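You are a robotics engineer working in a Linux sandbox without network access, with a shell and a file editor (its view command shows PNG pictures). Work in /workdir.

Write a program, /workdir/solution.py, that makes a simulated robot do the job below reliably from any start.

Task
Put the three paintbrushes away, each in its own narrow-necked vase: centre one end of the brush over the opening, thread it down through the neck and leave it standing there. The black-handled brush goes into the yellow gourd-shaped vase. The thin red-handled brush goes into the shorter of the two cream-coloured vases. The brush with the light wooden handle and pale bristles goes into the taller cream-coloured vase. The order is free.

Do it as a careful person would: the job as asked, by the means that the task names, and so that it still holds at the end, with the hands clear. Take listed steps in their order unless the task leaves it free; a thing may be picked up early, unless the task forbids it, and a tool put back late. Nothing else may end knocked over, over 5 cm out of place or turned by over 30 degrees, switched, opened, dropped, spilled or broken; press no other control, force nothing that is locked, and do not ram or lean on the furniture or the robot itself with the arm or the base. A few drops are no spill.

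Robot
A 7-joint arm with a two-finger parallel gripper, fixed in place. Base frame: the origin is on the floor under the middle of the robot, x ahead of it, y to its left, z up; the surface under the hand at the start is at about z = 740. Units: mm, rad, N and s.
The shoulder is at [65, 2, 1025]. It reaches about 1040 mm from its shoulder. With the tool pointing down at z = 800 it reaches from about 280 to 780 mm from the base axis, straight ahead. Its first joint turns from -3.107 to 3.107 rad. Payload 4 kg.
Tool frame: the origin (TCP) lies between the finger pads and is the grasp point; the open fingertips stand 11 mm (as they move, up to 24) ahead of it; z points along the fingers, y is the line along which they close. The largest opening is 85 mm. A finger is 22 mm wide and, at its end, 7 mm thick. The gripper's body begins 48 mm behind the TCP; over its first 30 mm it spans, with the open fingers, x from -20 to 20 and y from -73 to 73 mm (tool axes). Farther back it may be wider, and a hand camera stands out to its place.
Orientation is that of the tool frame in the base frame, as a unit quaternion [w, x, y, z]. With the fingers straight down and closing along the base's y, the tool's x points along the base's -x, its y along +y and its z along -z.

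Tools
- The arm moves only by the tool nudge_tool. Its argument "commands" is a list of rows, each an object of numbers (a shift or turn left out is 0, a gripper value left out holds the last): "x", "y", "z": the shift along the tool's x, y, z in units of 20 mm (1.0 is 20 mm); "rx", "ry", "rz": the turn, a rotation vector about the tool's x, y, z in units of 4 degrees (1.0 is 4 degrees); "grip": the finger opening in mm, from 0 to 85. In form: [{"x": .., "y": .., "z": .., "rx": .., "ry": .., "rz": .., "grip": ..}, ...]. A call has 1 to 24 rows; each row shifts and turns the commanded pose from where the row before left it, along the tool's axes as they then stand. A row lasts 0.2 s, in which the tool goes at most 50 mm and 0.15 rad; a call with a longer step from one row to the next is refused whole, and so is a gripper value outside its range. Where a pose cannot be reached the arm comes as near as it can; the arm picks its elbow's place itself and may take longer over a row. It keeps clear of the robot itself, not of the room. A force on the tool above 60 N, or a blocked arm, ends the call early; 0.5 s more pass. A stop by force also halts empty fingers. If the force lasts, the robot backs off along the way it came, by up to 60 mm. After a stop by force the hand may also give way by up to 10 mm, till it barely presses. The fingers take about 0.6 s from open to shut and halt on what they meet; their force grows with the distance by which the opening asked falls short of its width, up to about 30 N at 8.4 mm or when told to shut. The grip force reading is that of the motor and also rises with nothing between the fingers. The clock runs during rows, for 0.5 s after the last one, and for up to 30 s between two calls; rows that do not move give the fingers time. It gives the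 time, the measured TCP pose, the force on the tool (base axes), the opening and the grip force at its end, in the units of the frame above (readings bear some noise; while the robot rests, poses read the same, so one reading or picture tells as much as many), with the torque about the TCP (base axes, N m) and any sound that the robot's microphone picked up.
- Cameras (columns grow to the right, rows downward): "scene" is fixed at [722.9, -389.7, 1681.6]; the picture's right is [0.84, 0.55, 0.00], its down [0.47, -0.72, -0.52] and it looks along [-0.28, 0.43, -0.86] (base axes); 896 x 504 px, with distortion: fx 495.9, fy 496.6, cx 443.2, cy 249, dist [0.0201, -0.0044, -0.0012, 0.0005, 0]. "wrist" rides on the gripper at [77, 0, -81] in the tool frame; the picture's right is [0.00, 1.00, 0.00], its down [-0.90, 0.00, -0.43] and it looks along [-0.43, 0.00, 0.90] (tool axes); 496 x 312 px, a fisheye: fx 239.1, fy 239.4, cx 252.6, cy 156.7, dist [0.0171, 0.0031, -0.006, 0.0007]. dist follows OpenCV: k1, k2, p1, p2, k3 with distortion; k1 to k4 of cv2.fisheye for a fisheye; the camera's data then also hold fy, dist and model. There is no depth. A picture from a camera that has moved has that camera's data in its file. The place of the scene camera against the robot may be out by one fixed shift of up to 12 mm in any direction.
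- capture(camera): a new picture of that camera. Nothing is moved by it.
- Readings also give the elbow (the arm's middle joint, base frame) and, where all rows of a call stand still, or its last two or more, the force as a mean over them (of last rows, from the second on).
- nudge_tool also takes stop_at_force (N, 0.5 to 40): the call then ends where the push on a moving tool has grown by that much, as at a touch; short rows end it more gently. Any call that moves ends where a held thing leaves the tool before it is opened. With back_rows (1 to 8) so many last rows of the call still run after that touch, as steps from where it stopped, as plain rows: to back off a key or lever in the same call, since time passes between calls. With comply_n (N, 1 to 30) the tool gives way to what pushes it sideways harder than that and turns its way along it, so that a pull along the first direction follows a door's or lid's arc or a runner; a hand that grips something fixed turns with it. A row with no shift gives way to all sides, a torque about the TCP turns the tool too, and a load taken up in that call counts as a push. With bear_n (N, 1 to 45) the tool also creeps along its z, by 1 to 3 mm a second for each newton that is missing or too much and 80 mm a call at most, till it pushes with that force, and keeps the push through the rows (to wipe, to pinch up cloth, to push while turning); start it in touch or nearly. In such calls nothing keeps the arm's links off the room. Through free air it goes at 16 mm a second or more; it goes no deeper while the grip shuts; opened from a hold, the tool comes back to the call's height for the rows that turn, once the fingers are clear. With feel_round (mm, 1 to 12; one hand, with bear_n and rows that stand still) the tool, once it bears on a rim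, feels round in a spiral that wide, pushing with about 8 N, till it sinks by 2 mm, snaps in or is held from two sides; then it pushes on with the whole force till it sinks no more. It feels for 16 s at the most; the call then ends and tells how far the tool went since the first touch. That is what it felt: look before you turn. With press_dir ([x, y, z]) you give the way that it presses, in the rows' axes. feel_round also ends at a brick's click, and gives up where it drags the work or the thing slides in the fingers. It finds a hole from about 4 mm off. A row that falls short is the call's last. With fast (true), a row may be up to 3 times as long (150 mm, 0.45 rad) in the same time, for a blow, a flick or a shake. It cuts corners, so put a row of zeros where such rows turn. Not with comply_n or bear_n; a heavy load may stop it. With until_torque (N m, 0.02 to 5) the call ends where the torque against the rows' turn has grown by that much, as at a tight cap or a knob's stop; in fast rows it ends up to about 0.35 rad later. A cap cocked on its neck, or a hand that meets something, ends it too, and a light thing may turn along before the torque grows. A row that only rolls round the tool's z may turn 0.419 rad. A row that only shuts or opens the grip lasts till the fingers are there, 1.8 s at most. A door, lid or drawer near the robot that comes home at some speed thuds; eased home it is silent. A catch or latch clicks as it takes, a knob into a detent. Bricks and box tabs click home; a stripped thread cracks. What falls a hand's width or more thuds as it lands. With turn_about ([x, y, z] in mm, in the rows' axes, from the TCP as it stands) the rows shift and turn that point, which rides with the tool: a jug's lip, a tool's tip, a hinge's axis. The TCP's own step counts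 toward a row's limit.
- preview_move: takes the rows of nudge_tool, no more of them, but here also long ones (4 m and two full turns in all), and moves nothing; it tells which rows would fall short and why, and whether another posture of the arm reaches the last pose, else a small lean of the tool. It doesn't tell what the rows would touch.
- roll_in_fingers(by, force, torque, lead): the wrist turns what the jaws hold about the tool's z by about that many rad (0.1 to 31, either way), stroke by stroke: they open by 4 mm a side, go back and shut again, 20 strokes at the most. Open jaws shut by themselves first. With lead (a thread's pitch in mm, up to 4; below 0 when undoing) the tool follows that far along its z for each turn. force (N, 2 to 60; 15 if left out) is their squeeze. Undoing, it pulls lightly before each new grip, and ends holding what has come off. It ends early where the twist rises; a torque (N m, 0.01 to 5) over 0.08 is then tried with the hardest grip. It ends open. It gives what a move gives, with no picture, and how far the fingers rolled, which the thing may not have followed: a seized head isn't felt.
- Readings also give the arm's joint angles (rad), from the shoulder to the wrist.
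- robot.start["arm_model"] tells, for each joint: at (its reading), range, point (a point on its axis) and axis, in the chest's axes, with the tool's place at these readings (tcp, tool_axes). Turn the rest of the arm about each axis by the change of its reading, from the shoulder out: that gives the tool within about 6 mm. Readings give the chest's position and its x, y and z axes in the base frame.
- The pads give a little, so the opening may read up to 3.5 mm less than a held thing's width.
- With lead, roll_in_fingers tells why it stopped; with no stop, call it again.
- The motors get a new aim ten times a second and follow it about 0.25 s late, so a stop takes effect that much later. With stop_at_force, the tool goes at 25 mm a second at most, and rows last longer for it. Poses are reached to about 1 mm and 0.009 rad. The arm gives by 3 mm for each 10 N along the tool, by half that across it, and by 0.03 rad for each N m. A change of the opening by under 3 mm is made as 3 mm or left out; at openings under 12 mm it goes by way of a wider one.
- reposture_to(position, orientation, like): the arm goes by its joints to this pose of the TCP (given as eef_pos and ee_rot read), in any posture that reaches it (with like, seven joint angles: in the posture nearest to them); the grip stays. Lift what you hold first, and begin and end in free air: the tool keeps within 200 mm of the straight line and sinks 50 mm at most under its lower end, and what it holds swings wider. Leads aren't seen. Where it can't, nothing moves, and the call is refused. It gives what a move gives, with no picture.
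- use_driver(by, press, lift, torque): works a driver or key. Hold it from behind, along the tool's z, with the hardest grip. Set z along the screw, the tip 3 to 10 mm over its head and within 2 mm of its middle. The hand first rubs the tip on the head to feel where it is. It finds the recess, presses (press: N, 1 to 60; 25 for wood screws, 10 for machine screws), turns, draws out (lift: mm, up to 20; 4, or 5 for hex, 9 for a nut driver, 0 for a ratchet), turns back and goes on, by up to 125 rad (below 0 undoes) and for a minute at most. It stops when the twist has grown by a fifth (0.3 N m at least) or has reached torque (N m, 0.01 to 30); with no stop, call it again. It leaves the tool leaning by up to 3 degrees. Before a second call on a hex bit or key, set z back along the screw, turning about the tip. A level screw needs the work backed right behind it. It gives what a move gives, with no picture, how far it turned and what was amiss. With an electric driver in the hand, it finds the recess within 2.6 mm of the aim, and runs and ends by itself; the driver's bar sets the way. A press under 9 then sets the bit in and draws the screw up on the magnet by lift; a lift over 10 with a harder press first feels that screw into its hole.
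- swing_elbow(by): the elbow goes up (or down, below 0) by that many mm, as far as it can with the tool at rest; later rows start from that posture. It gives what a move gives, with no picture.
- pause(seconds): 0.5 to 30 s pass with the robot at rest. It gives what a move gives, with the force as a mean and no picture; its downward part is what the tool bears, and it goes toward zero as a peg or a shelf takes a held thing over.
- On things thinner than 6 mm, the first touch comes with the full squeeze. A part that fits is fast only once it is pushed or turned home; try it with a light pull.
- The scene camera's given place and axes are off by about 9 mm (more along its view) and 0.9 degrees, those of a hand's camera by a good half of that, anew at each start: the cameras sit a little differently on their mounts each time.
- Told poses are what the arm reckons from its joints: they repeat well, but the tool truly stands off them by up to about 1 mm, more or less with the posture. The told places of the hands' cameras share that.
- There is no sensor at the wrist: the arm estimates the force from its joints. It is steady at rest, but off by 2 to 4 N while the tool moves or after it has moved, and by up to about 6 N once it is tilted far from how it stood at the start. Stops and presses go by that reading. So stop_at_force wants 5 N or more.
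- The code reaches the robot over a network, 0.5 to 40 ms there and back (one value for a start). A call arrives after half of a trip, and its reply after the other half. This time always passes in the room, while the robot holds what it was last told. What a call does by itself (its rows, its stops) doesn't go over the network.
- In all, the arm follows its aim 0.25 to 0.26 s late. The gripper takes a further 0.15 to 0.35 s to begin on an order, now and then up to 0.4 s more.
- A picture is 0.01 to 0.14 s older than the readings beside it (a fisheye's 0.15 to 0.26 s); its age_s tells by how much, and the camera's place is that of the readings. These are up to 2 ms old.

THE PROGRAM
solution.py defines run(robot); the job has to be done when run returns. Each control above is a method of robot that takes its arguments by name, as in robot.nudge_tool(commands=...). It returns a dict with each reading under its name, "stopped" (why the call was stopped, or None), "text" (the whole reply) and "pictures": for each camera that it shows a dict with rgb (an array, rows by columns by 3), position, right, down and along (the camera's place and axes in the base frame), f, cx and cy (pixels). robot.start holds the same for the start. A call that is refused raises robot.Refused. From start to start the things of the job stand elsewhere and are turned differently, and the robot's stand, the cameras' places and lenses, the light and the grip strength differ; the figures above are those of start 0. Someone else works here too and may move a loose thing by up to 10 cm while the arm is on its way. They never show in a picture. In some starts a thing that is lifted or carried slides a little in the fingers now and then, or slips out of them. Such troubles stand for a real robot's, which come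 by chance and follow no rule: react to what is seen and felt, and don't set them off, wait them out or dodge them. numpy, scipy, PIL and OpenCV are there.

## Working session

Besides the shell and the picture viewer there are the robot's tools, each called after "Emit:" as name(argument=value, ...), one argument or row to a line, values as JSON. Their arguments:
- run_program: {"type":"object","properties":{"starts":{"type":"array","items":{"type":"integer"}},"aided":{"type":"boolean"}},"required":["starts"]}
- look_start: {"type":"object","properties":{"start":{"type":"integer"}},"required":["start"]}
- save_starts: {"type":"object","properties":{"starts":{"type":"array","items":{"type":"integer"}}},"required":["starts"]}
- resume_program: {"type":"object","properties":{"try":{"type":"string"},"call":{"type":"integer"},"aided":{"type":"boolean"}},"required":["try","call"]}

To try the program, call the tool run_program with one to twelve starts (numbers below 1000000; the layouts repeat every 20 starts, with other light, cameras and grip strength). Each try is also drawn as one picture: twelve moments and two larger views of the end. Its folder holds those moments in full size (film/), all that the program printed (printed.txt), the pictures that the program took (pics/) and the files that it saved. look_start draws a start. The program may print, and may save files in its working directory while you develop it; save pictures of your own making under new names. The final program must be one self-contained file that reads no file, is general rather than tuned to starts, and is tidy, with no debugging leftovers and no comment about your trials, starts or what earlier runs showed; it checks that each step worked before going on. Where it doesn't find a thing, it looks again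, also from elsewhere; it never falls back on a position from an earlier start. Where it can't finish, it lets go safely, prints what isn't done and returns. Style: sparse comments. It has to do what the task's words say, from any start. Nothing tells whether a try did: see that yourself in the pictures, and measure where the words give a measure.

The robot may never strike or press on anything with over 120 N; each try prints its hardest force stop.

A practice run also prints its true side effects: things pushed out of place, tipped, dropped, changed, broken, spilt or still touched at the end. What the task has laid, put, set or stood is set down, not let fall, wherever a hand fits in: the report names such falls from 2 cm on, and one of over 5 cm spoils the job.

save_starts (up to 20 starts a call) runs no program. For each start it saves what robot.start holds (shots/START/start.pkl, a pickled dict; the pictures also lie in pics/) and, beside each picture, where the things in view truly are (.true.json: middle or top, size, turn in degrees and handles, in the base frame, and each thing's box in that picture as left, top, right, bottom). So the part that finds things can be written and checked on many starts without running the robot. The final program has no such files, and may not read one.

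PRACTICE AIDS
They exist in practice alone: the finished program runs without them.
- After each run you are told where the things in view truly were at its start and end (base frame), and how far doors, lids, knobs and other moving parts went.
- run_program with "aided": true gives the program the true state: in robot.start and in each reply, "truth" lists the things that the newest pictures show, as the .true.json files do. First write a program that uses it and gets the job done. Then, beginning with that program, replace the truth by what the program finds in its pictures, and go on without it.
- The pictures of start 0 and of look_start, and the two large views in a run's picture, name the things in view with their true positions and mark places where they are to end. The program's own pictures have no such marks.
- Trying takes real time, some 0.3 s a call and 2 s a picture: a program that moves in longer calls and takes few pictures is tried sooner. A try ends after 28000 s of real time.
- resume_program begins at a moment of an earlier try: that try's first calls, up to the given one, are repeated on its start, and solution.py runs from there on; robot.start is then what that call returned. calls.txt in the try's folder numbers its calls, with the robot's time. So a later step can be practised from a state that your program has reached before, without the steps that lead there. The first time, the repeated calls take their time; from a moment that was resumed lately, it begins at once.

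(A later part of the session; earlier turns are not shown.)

View /workdir/m0.png

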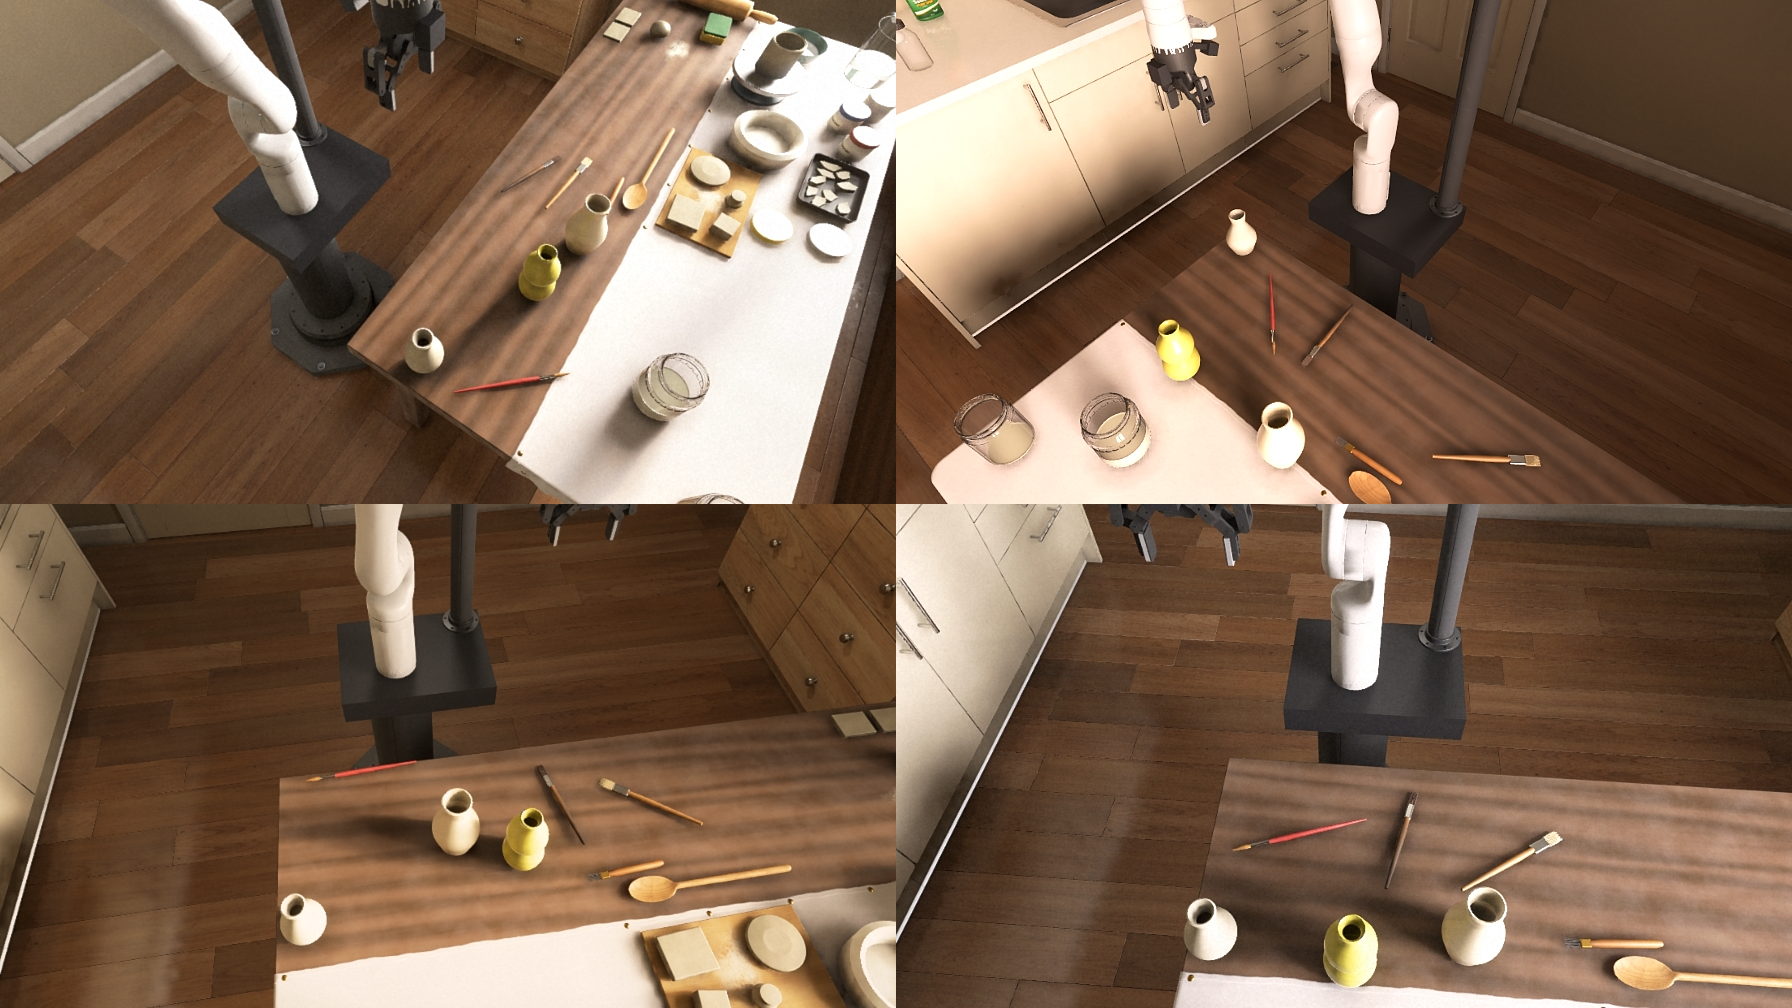

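View /workdir/m1.png

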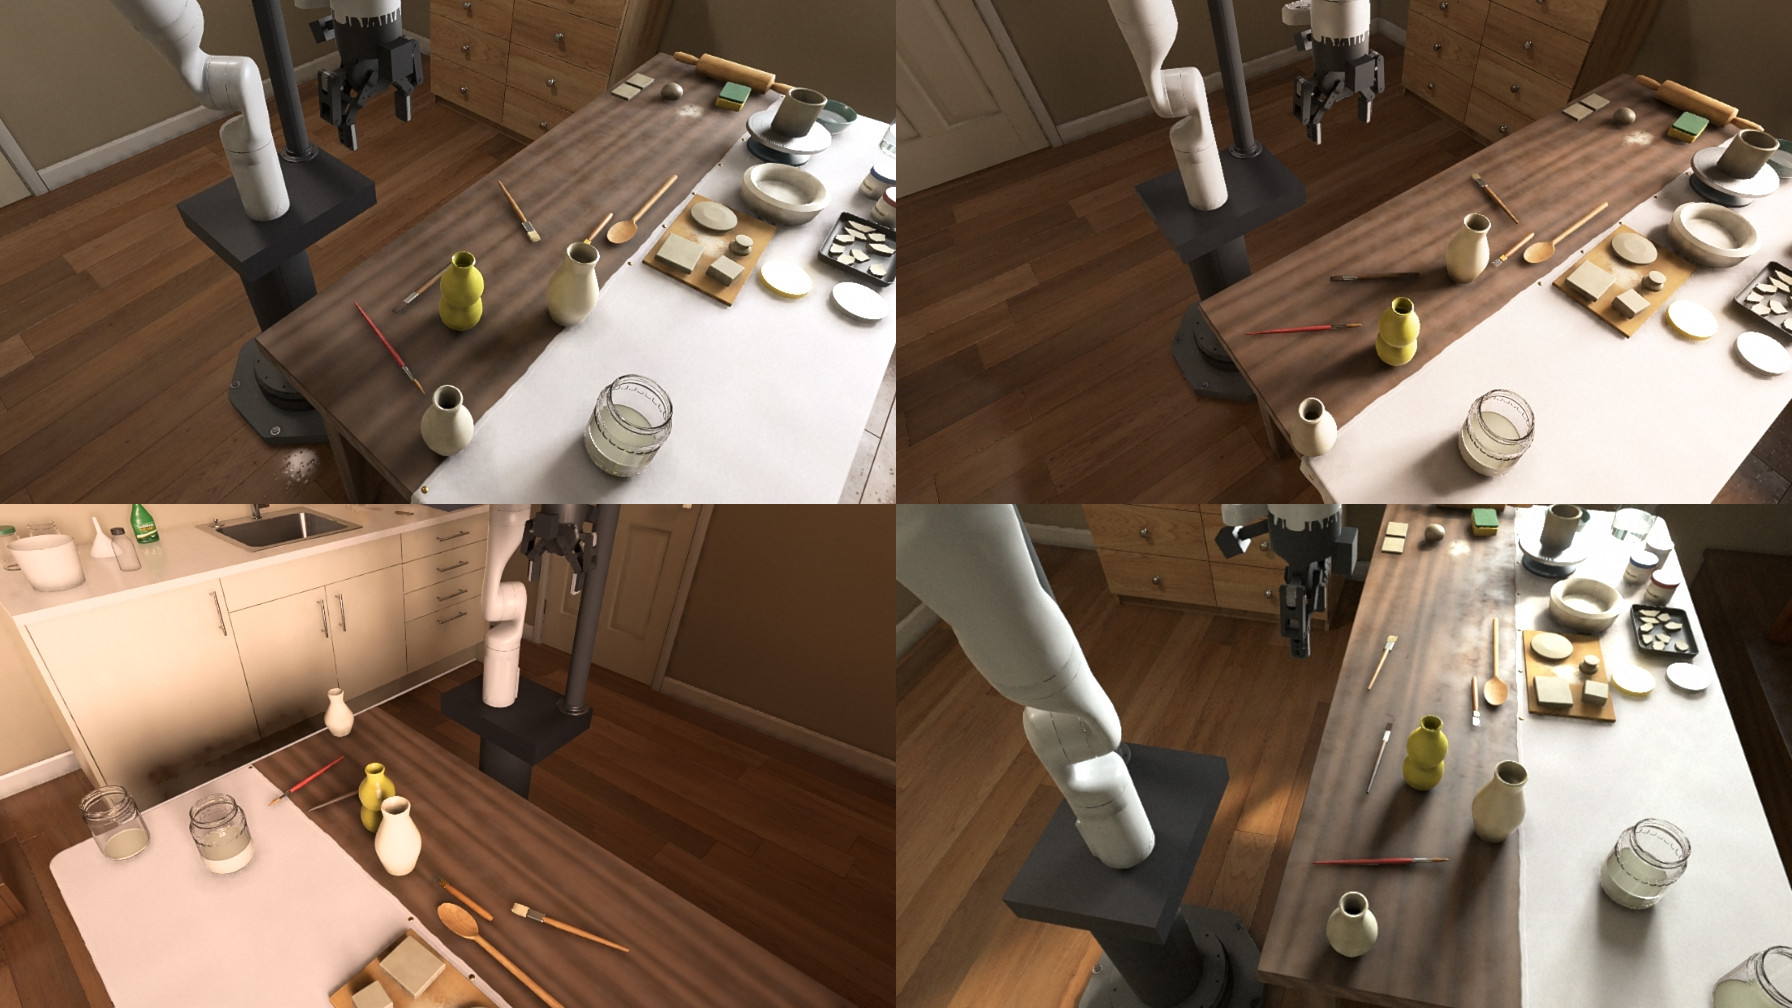

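View /workdir/m2.png

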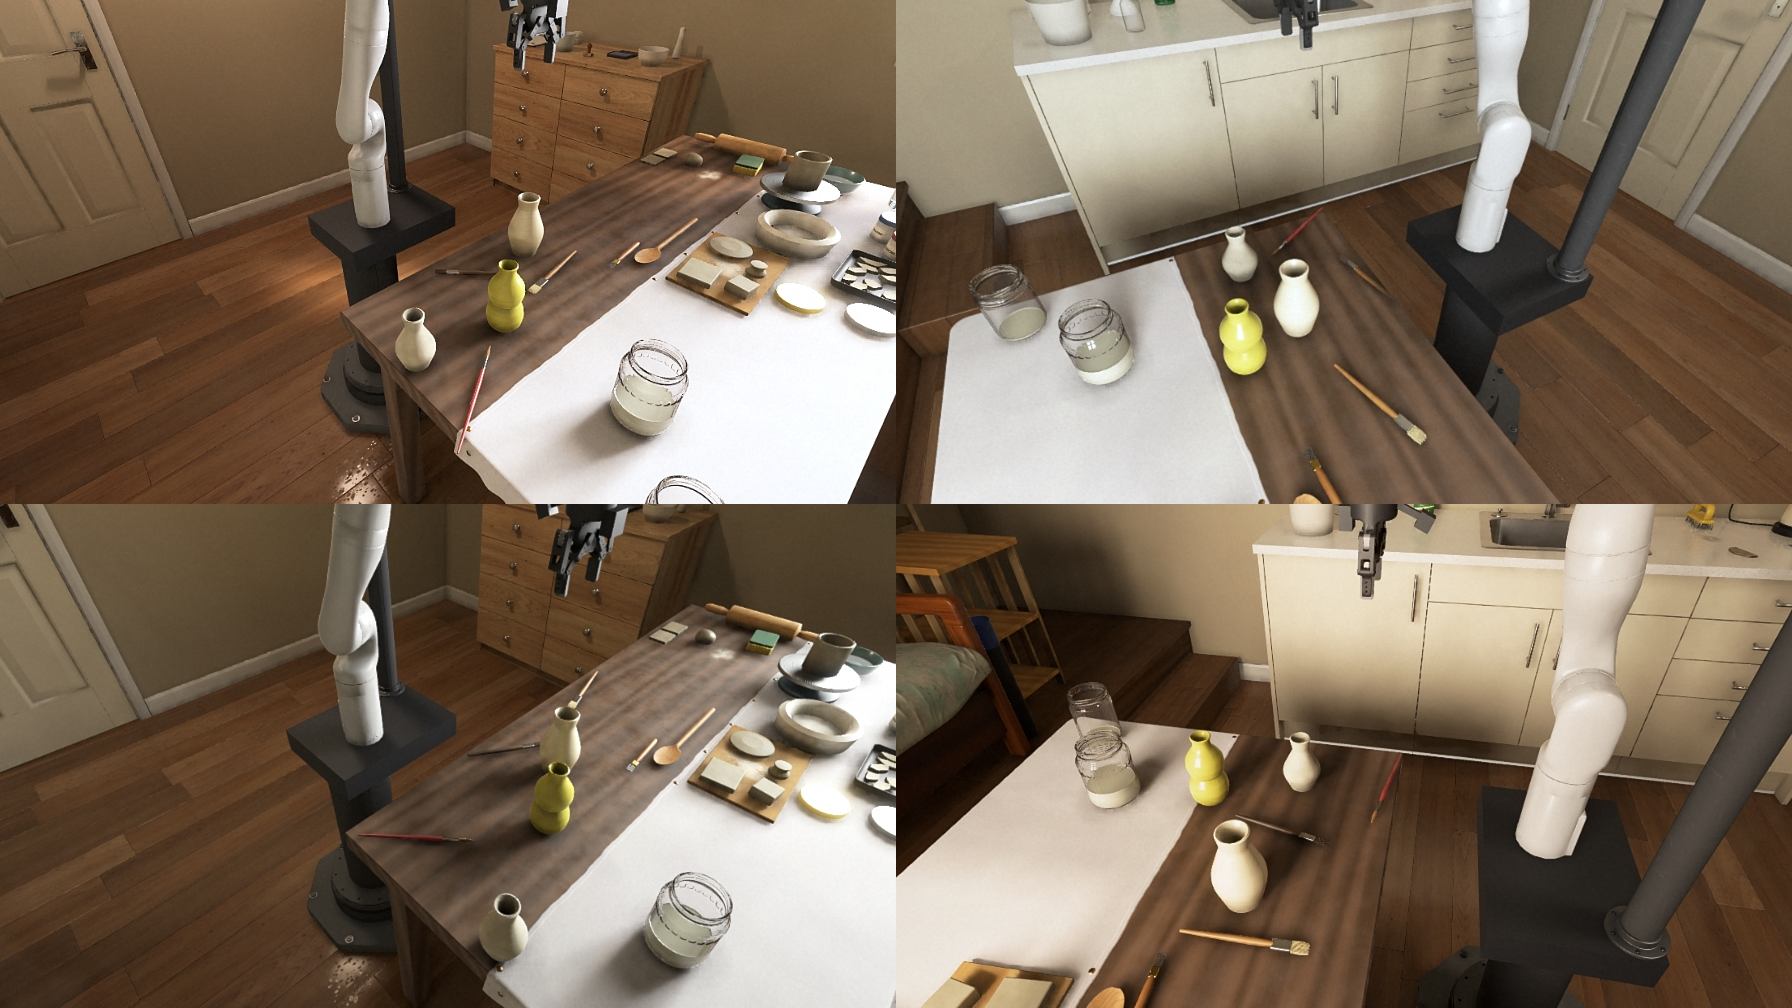

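View /workdir/m3.png

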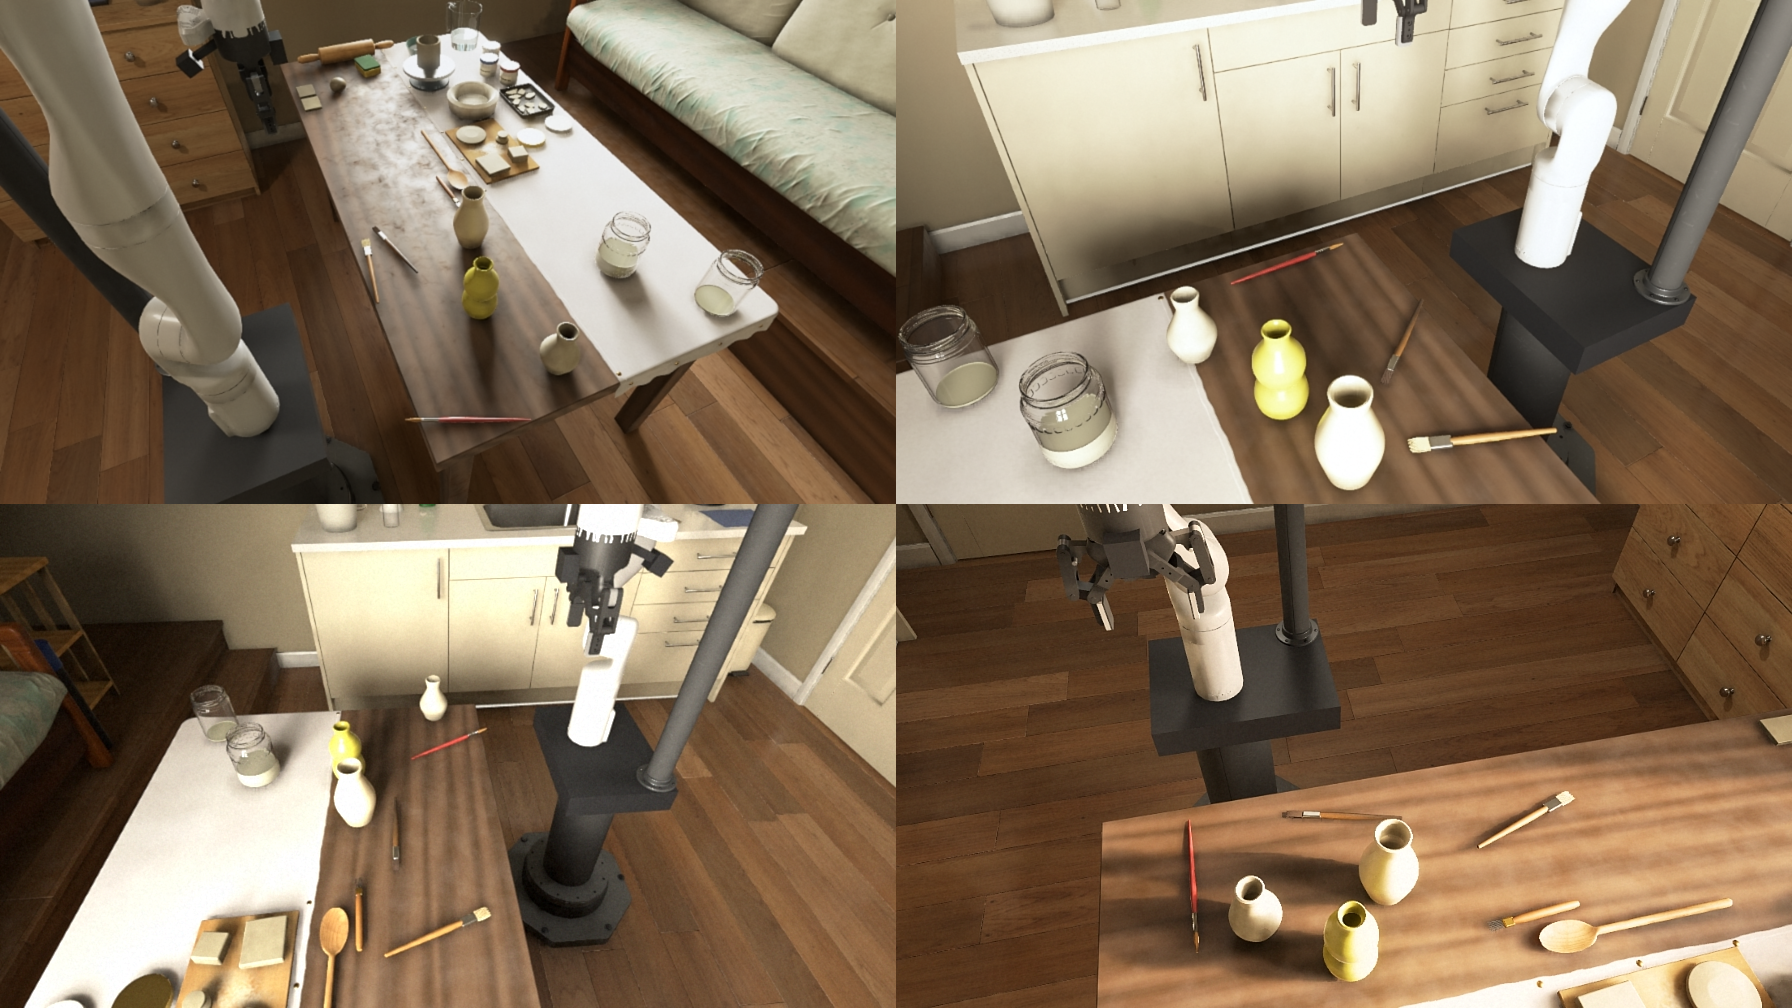

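View /workdir/m4.png

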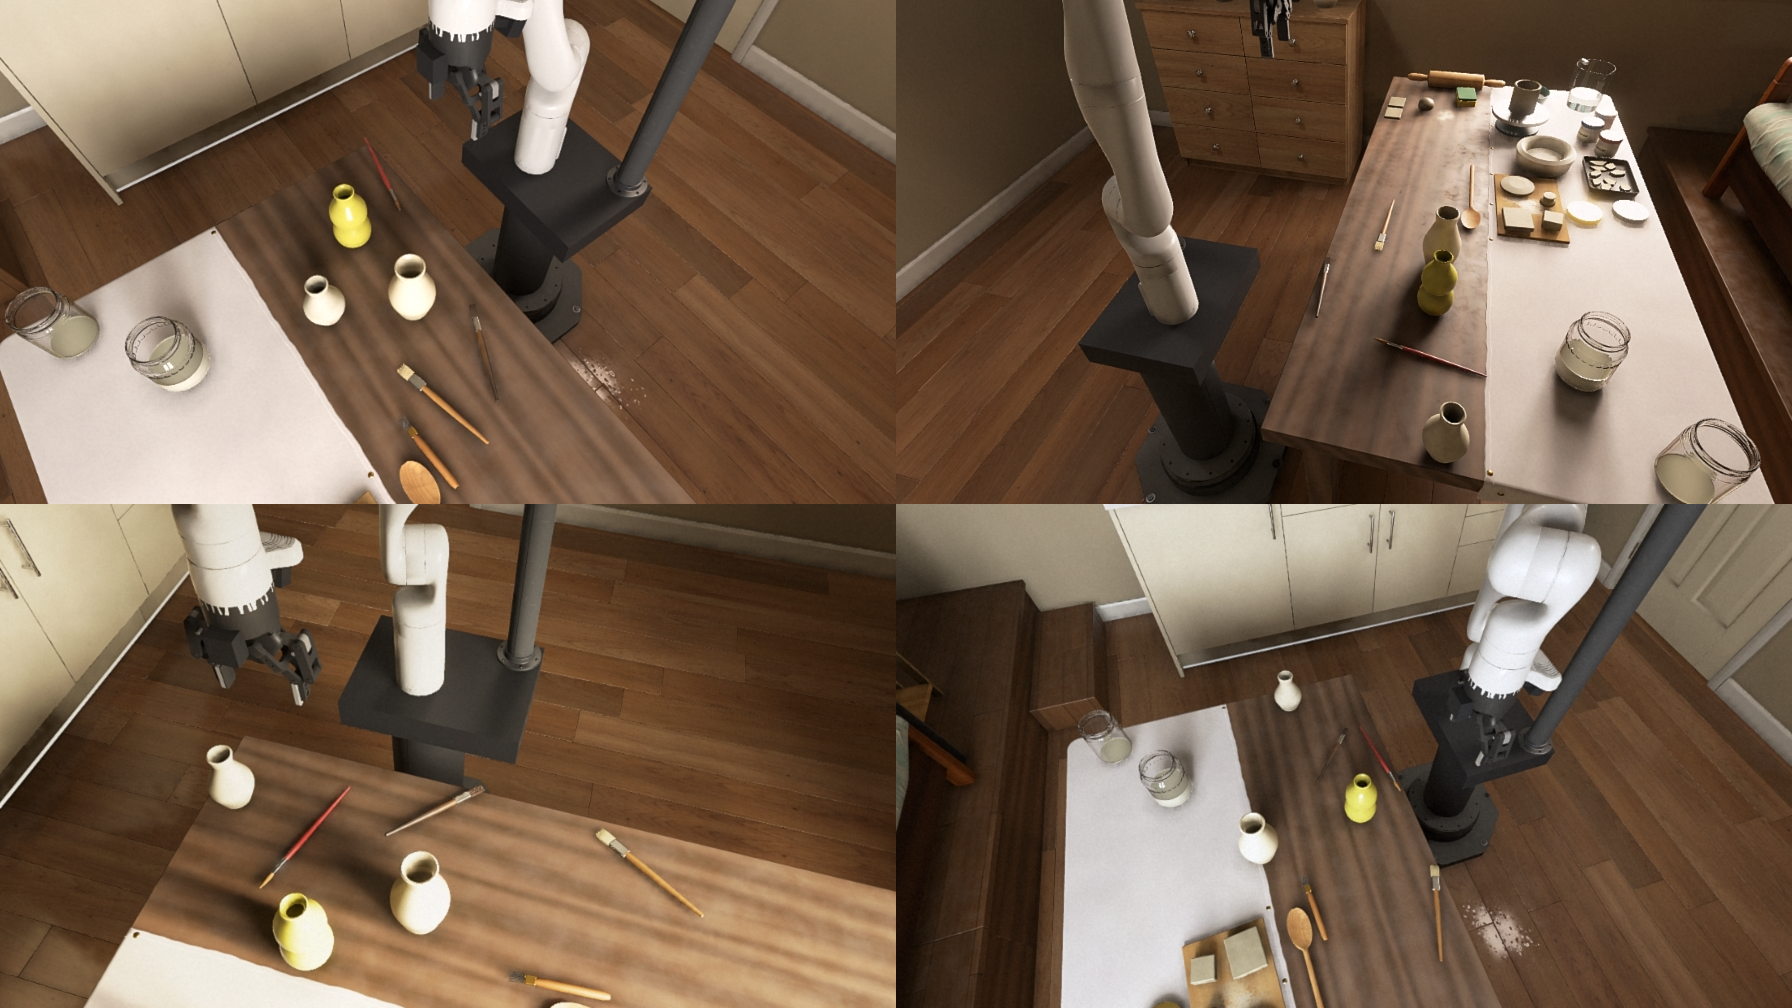

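```bash
cd /workdir; python3 -c "
import cv2,numpy as np
ims=[cv2.imread(f'/workdir/shots/{s}/pics/000_wrist.png') for s in range(12)]
cv2.imwrite('m0.png',np.vstack([np.hstack(ims[i:i+3]) for i in range(0,12,3)]))
a=cv2.imread('shots/18/pics/000_scene.png')[220:500,180:720]
cv2.imwrite('m1.png',cv2.resize(a,None,fx=3,fy=3,interpolation=cv2.INTER_CUBIC))
"
```

```text
(no output)
```

View /workdir/m0.png

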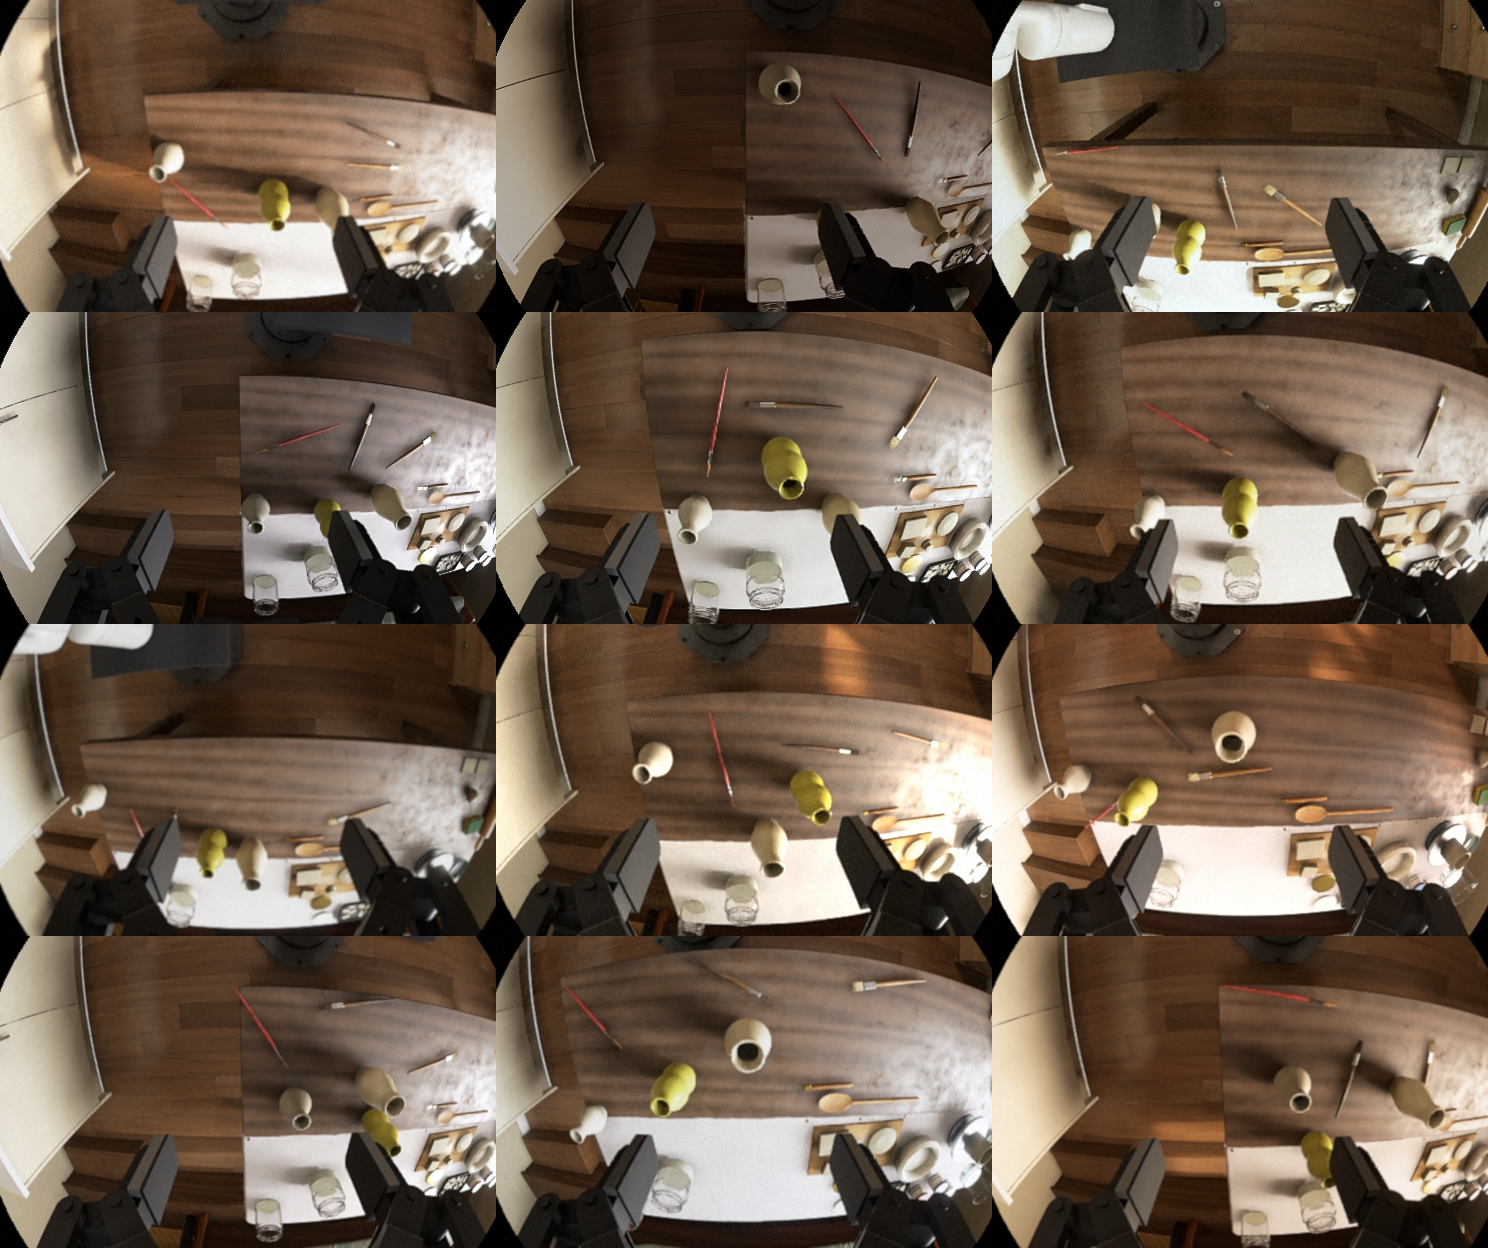

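View /workdir/m1.png

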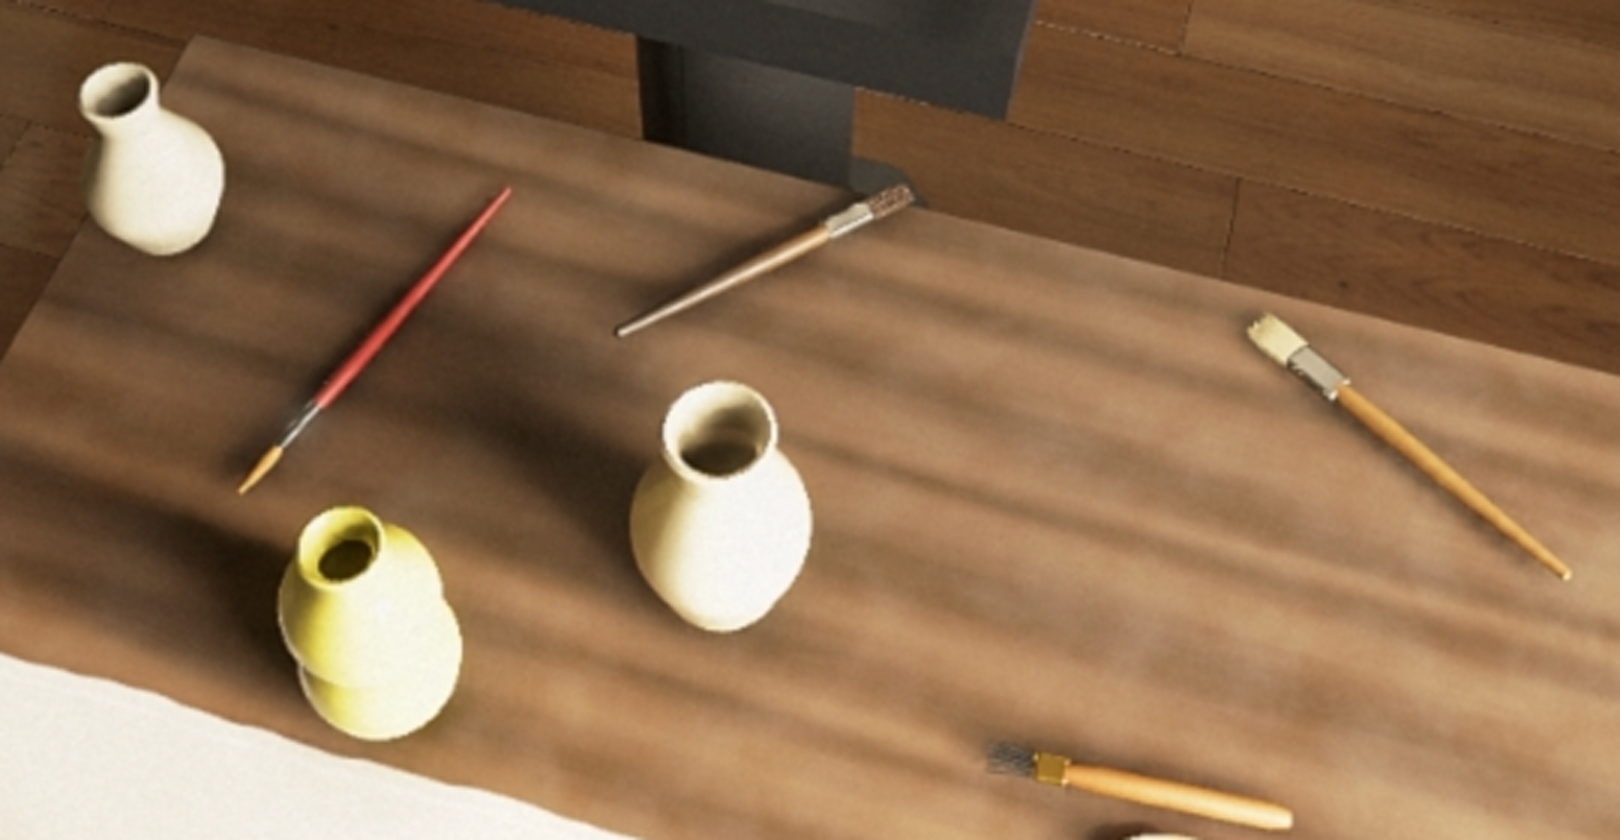

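```bash
mkdir -p /workdir/dev; cd /workdir; cat > dev/base.py <<'EOF'
import time, pickle, os
import numpy as np, cv2
from scipy.spatial.transform import Rotation as Rot

def pose_of(r):
    w, x, y, z = r["ee_rot"]
    return np.array(r["eef_pos"], float), Rot.from_quat([x, y, z, w]).as_matrix()

def quat(R):
    x, y, z, w = Rot.from_matrix(R).as_quat()
    return [w, x, y, z]

def tool_R(az, tilt):
    """camera side (+x) toward azimuth az; tilt leans the body toward the camera side"""
    u = np.array([np.cos(az), np.sin(az), 0.]); dn = np.array([0, 0, -1.])
    x = u*np.cos(tilt) + dn*np.sin(tilt)
    z = dn*np.cos(tilt) - u*np.sin(tilt)
    return np.column_stack([x, np.cross(z, x), z])

class Arm:
    def __init__(s, robot):
        s.r = robot; s.last = robot.start; s.log = []
        s.p, s.R = pose_of(s.last)
    def rows(s, p, R, step=40, turn=.12):
        rv = Rot.from_matrix(s.R.T @ R).as_rotvec()
        n = max(1, int(np.ceil(max(np.linalg.norm(p - s.p)/step, np.linalg.norm(rv)/turn))))
        out = []
        for i in range(n):
            Ri = s.R @ Rot.from_rotvec(rv*i/n).as_matrix()
            d = Ri.T @ (p - s.p)/n/20; w = np.degrees(rv/n)/4
            out.append(dict(x=d[0], y=d[1], z=d[2], rx=w[0], ry=w[1], rz=w[2]))
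        return out
    def move(s, p, R=None, grip=None, step=40, turn=.12, **kw):
        R = s.R if R is None else R
        p = np.array(p, float)
        rows = s.rows(p, R, step, turn)
        if grip is not None: rows[0]["grip"] = grip
        for i in range(0, len(rows), 24):
            t = time.time()
            s.last = s.r.nudge_tool(commands=rows[i:i+24], **kw)
            if s.last["stopped"]: break
        s.p, s.R = pose_of(s.last)
        print("move", np.round(p, 1), "err", np.round(s.p - p, 1), round(np.degrees(Rot.from_matrix(s.R.T@R).magnitude()), 2), s.last["stopped"], list(s.last["pictures"]), s.last["joint angles"], s.last["contact_force"], s.last["gripper_width"], round(time.time()-t, 1), s.last["time_s"])
        return s.last
    def repo(s, p, R, like=None):
        kw = {} if like is None else dict(like=list(map(float, like)))
        s.last = s.r.reposture_to(position=list(map(float, p)), orientation=quat(R), **kw)
        s.p, s.R = pose_of(s.last)
        print("repo", np.round(p, 1), "err", np.round(s.p - p, 1), round(np.degrees(Rot.from_matrix(s.R.T@R).magnitude()), 2), s.last["stopped"], s.last["joint angles"], s.last["time_s"])
    def snap(s, cam="wrist", tag=""):
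        r = s.r.capture(camera=cam)
        s.log.append((tag, cam, r, s.last))
        return r
    def save(s):
        pickle.dump([(t, c, dict(r), {k: v for k, v in l.items() if k != "pictures"}) for t, c, r, l in s.log], open("log.pkl", "wb"))
EOF
cat > dev/e1.py <<'EOF'
def run(robot):
    a = Arm(robot)
    print(os.getcwd(), robot.start.keys())
    T = {t["name"]: t for t in robot.start["truth"]} if isinstance(robot.start["truth"], list) else robot.start["truth"]
    print(T)
    r = a.move([450, 0, 1100], tool_R(np.pi, 0))
    print(r["text"]); print(r.keys())
    t = time.time(); r = a.snap(); print(time.time()-t, r.keys(), r["text"])
    print(robot.preview_move(commands=a.rows(np.array([900, 0, 800.]), a.R, 100)))
    for n in ["gourd vase", "bone-dry bud vase", "oatmeal glazed vase"]:
        c = np.array(T[n]["centre"])
        a.move([c[0]+20, c[1], 1000], tool_R(np.pi, 0)); a.snap(tag=n)
    for n in ["black engobe brush", "slip brush", "art brush"]:
        c = np.array(T[n]["centre"])
        a.move([c[0], c[1], 950], tool_R(np.pi, 0)); a.snap(tag=n)
        a.move([c[0], c[1], 830 if n != "art brush" else 900], tool_R(np.pi, 0)); a.snap(tag=n)
        a.move([c[0], c[1], 950], tool_R(np.pi, 0))
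    a.move([600, -100, 1200], tool_R(np.pi, 0), grip=30); a.snap("scene"); a.snap()
    a.move([600, -200, 1300], tool_R(np.pi*.75, -.6), grip=12); a.snap("scene"); a.snap()
    a.save()
EOF
cat dev/base.py dev/e1.py > solution.py
```

```text
(no output)
```

Emit:
run_program(
  starts=[0],
  aided=true,
)

```text
start 0: the program ran to its end; ended at 25 s after 30 calls; force stops 0; side effects: none; picture: runs/002_start0/film.png
truly, at the start (base frame, mm): black engobe brush middle [479.0, 369.0, 746.0], turned 70.0 degrees; gourd vase middle [633.0, 104.0, 815.0], turned -32.0 degrees; slatted pine stand middle [2077.0, -815.0, 617.0], turned -90.0 degrees; art brush middle [693.0, -97.0, 744.0], turned 43.0 degrees; bone-dry bud vase middle [528.0, -152.0, 797.0], turned 154.0 degrees; slip brush middle [566.0, 394.0, 746.0], turned 85.0 degrees; oatmeal glazed vase middle [663.0, 259.0, 815.0], turned 86.0 degrees
truly, at the end (base frame, mm): black engobe brush middle [479.0, 369.0, 746.0], turned 70.0 degrees; gourd vase middle [633.0, 104.0, 815.0], turned -32.0 degrees; slatted pine stand middle [2077.0, -815.0, 617.0], turned -90.0 degrees; art brush middle [693.0, -97.0, 744.0], turned 43.0 degrees; bone-dry bud vase middle [528.0, -152.0, 797.0], turned 154.0 degrees; slip brush middle [566.0, 394.0, 746.0], turned 85.0 degrees; oatmeal glazed vase middle [663.0, 259.0, 815.0], turned 86.0 degrees
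.0, 10.0], 'yaw': 43.0, 'tilt': 0, 'foot_top_z': [739.0, 749.0]}, {'name': 'bone-dry bud vase', 'centre': [528.0, -152.0, 797.0], 'size': [74.0, 72.0, 116.0], 'yaw': 154.0, 'tilt': 0, 'foot_top_z': [739.0, 855.0]}, {'name': 'slip brush', 'centre': [566.0, 394.0, 746.0], 'size': [200.0, 18.0, 12.0], 'yaw': 85.0, 'tilt': 2, 'foot_top_z': [737.0, 755.0]}, {'name': 'oatmeal glazed vase', 'centre': [663.0, 259.0, 815.0], 'size': [86.0, 84.0, 151.0], 'yaw': 86.0, 'tilt': 0, 'foot_top_z': [739.0, 890.0]}], 'pictures': {}}
move [ 653.  104. 1000.] err [-1.5 -0.2 -0.3] 0.11 None [] [2.883, -0.976, 1.906, 0.92, 0.908, 1.695, 2.539] [-0.7, -0.2, 2.0] 85.1 1.4 3.7
move [ 548. -152. 1000.] err [2.7 0.3 1.1] 0.26 None [] [2.183, -0.867, 1.761, 1.333, 0.846, 1.583, 2.836] [-1.8, 0.2, 0.0] 85.1 1.7 6.4
move [ 683.  259. 1000.] err [-25.6 -75.9   0.7] 0.5 None [] [3.053, -1.1, 1.663, 0.78, 1.168, 1.831, 2.414] [-0.9, -0.1, 1.2] 85.1 2.3 10.6
move [479. 369. 950.] err [ 131.3 -138.3   36.8] 0.43 None [] [3.058, -1.121, 1.564, 0.991, 1.194, 1.812, 2.183] [-1.2, 0.7, 1.0] 85.1 0.7 11.6
move [479. 369. 830.] err [  99.6 -107.5  120.2] 0.58 None [] [3.063, -1.136, 1.602, 1.152, 1.157, 1.709, 2.04] [-1.7, -0.4, 1.4] 85.1 0.7 12.7
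move [479. 369. 950.] err [  97.7 -106.    -0.2] 0.68 None [] [3.063, -1.15, 1.574, 1.155, 1.176, 1.724, 2.028] [-1.3, 0.7, 0.5] 85.1 0.6 13.5
move [566. 394. 950.] err [  12.1 -130.5   -0.2] 1.22 None [] [3.06, -1.148, 1.574, 1.164, 1.18, 1.714, 2.016] [-0.7, -0.2, 1.5] 85.1 0.6 14.2
move [566. 394. 830.] err [  11.4 -129.7  119.1] 1.22 None [] [3.06, -1.136, 1.599, 1.166, 1.161, 1.698, 2.021] [-0.5, 0.5, 1.0] 85.1 0.5 15.0
move [566. 394. 950.] err [  12.4 -129.2   -1.3] 1.23 None [] [3.063, -1.15, 1.574, 1.161, 1.182, 1.714, 2.016] [-2.2, -0.4, 1.3] 85.1 0.5 15.8
move [693. -97. 950.] err [-1.7 -0.5  0. ] 0.36 None [] [2.601, -1.211, 1.576, 0.817, 1.3, 1.808, 2.827] [-0.6, -0.5, 0.5] 85.1 1.8 19.1
move [693. -97. 900.] err [-0.1  0.8 -0.2] 0.32 None [] [2.573, -1.278, 1.593, 0.904, 1.321, 1.733, 2.789] [-1.6, -0.2, 1.3] 85.1 0.5 20.0
move [693. -97. 950.] err [0.2 0.1 0.6] 0.43 None [] [2.606, -1.21, 1.581, 0.813, 1.3, 1.805, 2.838] [-1.0, -1.8, 0.2] 85.1 0.7 22.0
move [ 600. -100. 1200.] err [ 16.    0.1 -46.5] 0.49 None [] [2.674, -0.833, 1.918, 0.51, 0.901, 2.053, 3.056] [-0.1, -1.3, 0.1] 30.4 1.0 23.9
move [ 600. -200. 1300.] err [  14.7   99.5 -145. ] 55.41 None [] [2.67, -0.829, 1.916, 0.51, 0.901, 2.054, 3.049] [-0.2, -1.9, 0.1] 11.5 1.1 25.2
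```

```bash
cd /workdir; ls -R runs/002_start0 | head -60; cut -c1-900 runs/002_start0/printed.txt | head -40; cat runs/002_start0/calls.txt | cut -c1-200 | head
```

```text
runs/002_start0:
calls.txt
film
film.png
log.pkl
pics
printed.txt
solution.py

runs/002_start0/film:
00_0s.png
01_6s.png
02_6s.png
03_12s.png
04_12s.png
05_19s.png
06_19s.png
07_24s.png
08_24s.png
09_25s.png
10_25s.png
11_25s.png

runs/002_start0/pics:
000_scene.json
000_scene.png
000_wrist.json
000_wrist.png
002_wrist.json
002_wrist.png
005_wrist.json
005_wrist.png
008_wrist.json
008_wrist.png
010_wrist.json
010_wrist.png
013_wrist.json
013_wrist.png
015_wrist.json
015_wrist.png
018_wrist.json
018_wrist.png
020_wrist.json
020_wrist.png
024_wrist.json
024_wrist.png
026_wrist.json
026_wrist.png
029_scene.json
029_scene.png
030_wrist.json
030_wrist.png
032_scene.json
032_scene.png
033_wrist.json
033_wrist.png
/workdir/runs/002_start0 dict_keys(['stopped', 'text', 'time_s', 'eef_pos', 'ee_rot', 'contact_force', 'ft_torque', 'gripper_width', 'finger_force', 'joint angles', 'elbow', 'chest position', 'chest axes', 'truth', 'pictures', 'arm_model'])
{'black engobe brush': {'name': 'black engobe brush', 'centre': [479.0, 369.0, 746.0], 'size': [190.0, 12.0, 12.0], 'yaw': 70.0, 'tilt': 2, 'foot_top_z': [737.0, 755.0]}, 'gourd vase': {'name': 'gourd vase', 'centre': [633.0, 104.0, 815.0], 'size': [75.0, 73.0, 151.0], 'yaw': -32.0, 'tilt': 0, 'foot_top_z': [739.0, 890.0]}, 'slatted pine stand': {'name': 'slatted pine stand', 'centre': [2077.0, -815.0, 617.0], 'size': [360.0, 435.0, 593.0], 'yaw': -90.0, 'tilt': 0, 'foot_top_z': [320.0, 913.0]}, 'art brush': {'name': 'art brush', 'centre': [693.0, -97.0, 744.0], 'size': [225.0, 9.0, 10.0], 'yaw': 43.0, 'tilt': 0, 'foot_top_z': [739.0, 749.0]}, 'bone-dry bud vase':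 {'name': 'bone-dry bud vase', 'centre': [528.0, -152.0, 797.0], 'size': [74.0, 72.0, 116.0], 'yaw': 154.0, 'tilt': 0, 'foot_top_z': [739.0, 855.0]}, 'slip brush': {'name': 'slip brush', 'centre': [566.0, 394.0, 746.0], 'size': 
move [ 450.    0. 1100.] err [ 0.3  0.3 -0.7] 0.16 None [] [2.162, -0.593, 1.504, 1.508, 0.593, 1.66, 2.527] [-1.2, -0.9, 1.3] 85.1 0.9 1.5
time_s: 1.5
eef_pos: [450.3, 0.3, 1099.3]
ee_rot: [0.0, 0.001, 1.0, 0.001]
contact_force: [-1.2, -0.9, 1.3]
ft_torque: [0.09, -0.23, -0.08]
gripper_width: 85.1
finger_force: 0.0
joint angles: [2.162, -0.593, 1.504, 1.508, 0.593, 1.66, 2.527]
elbow: [197.9, -184.1, 1376.9]
joints allow a turn about the tool's z of: [6.109, -0.873]
chest position: [-0.0, -0.0, 1024.9]
chest axes: [[1.0, 0.0, 0.0], [0.0, 1.0, 0.0], [0.0, 0.0, 1.0]]
dict_keys(['stopped', 'text', 'time_s', 'eef_pos', 'ee_rot', 'contact_force', 'ft_torque', 'gripper_width', 'finger_force', 'joint angles', 'elbow', "joints allow a turn about the tool's z of", 'chest position', 'chest axes', 'truth', 'pictures'])
0.7792913913726807 dict_keys(['stopped', 'text', 'taken', 'truth', 'pictures']) taken
{'stopped': None, 'text': 'would fall short: row 5, 6 (row 5: joint 1, 7 at its end (1 is at the shoulder); short by 61.0 mm and 0.0 rad; no clear posture reaches the last pose from here)', 'would fall short': 'row 5, 6 (row 5: joint 1, 7 at its end (1 is at the shoulder); short by 61.0 mm and 0.0 rad; no clear posture reaches the last pose from here)', 'truth': [{'name': 'black engobe brush', 'centre': [479.0, 369.0, 746.0], 'size': [190.0, 12.0, 12.0], 'yaw': 70.0, 'tilt': 2, 'foot_top_z': [737.0, 755.0]}, {'name': 'gourd vase', 'centre': [633.0, 104.0, 815.0], 'size': [75.0, 73.0, 151.0], 'yaw': -32.0, 'tilt': 0, 'foot_top_z': [739.0, 890.0]}, {'name': 'slatted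 pine stand', 'centre': [2077.0, -815.0, 617.0], 'size': [360.0, 435.0, 593.0], 'yaw': -90.0, 'tilt': 0, 'foot_top_z': [320.0, 913.0]}, {'name': 'art brush', 'centre': [693.0, -97.0, 744.0], 'size': [225.0, 9.0, 10.0], 'yaw': 43
move [ 653.  104. 1000.] err [-1.5 -0.2 -0.3] 0.11 None [] [2.883, -0.976, 1.906, 0.92, 0.908, 1.695, 2.539] [-0.7, -0.2, 2.0] 85.1 1.4 3.7
move [ 548. -152. 1000.] err [2.7 0.3 1.1] 0.26 None [] [2.183, -0.867, 1.761, 1.333, 0.846, 1.583, 2.836] [-1.8, 0.2, 0.0] 85.1 1.7 6.4
move [ 683.  259. 1000.] err [-25.6 -75.9   0.7] 0.5 None [] [3.053, -1.1, 1.663, 0.78, 1.168, 1.831, 2.414] [-0.9, -0.1, 1.2] 85.1 2.3 10.6
move [479. 369. 950.] err [ 131.3 -138.3   36.8] 0.43 None [] [3.058, -1.121, 1.564, 0.991, 1.194, 1.812, 2.183] [-1.2, 0.7, 1.0] 85.1 0.7 11.6
move [479. 369. 830.] err [  99.6 -107.5  120.2] 0.58 None [] [3.063, -1.136, 1.602, 1.152, 1.157, 1.709, 2.04] [-1.7, -0.4, 1.4] 85.1 0.7 12.7
move [479. 369. 950.] err [  97.7 -106.    -0.2] 0.68 None [] [3.063, -1.15, 1.574, 1.155, 1.176, 1.724, 2.028] [-1.3, 0.7, 0.5] 85.1 0.6 13.5
move [566. 394. 950.] err [  12.1 -130.5   -0.2] 1.22 None [] [3.06, -1.148, 1.574, 1.164, 1.18, 1.714, 2.016] [-0.7, -0.2, 1.5] 85.1 0.6 14.2
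move [566. 394. 830.] err [  11.4 -129.7  119.1] 1.22 None [] [3.06, -1.136, 1.599, 1.166, 1.161, 1.698, 2.021] [-0.5, 0.5, 1.0] 85.1 0.5 15.0
move [566. 394. 950.] err [  12.4 -129.2   -1.3] 1.23 None [] [3.063, -1.15, 1.574, 1.161, 1.182, 1.714, 2.016] [-2.2, -0.4, 1.3] 85.1 0.5 15.8
move [693. -97. 950.] err [-1.7 -0.5  0. ] 0.36 None [] [2.601, -1.211, 1.576, 0.817, 1.3, 1.808, 2.827] [-0.6, -0.5, 0.5] 85.1 1.8 19.1
move [693. -97. 900.] err [-0.1  0.8 -0.2] 0.32 None [] [2.573, -1.278, 1.593, 0.904, 1.321, 1.733, 2.789] [-1.6, -0.2, 1.3] 85.1 0.5 20.0
move [693. -97. 950.] err [0.2 0.1 0.6] 0.43 None [] [2.606, -1.21, 1.581, 0.813, 1.3, 1.805, 2.838] [-1.0, -1.8, 0.2] 85.1 0.7 22.0
move [ 600. -100. 1200.] err [ 16.    0.1 -46.5] 0.49 None [] [2.674, -0.833, 1.918, 0.51, 0.901, 2.053, 3.056] [-0.1, -1.3, 0.1] 30.4 1.0 23.9
move [ 600. -200. 1300.] err [  14.7   99.5 -145. ] 55.41 None [] [2.67, -0.829, 1.916, 0.51, 0.901, 2.054, 3.049] [-0.2, -1.9, 0.1] 11.5 1.1 25.2
1 1.5 s nudge_tool
2 1.5 s capture
3 1.6 s preview_move
4 3.7 s nudge_tool
5 3.7 s capture
6 6.4 s nudge_tool
7 6.4 s capture
8 10.6 s nudge_tool
9 10.6 s capture
10 11.6 s nudge_tool
```

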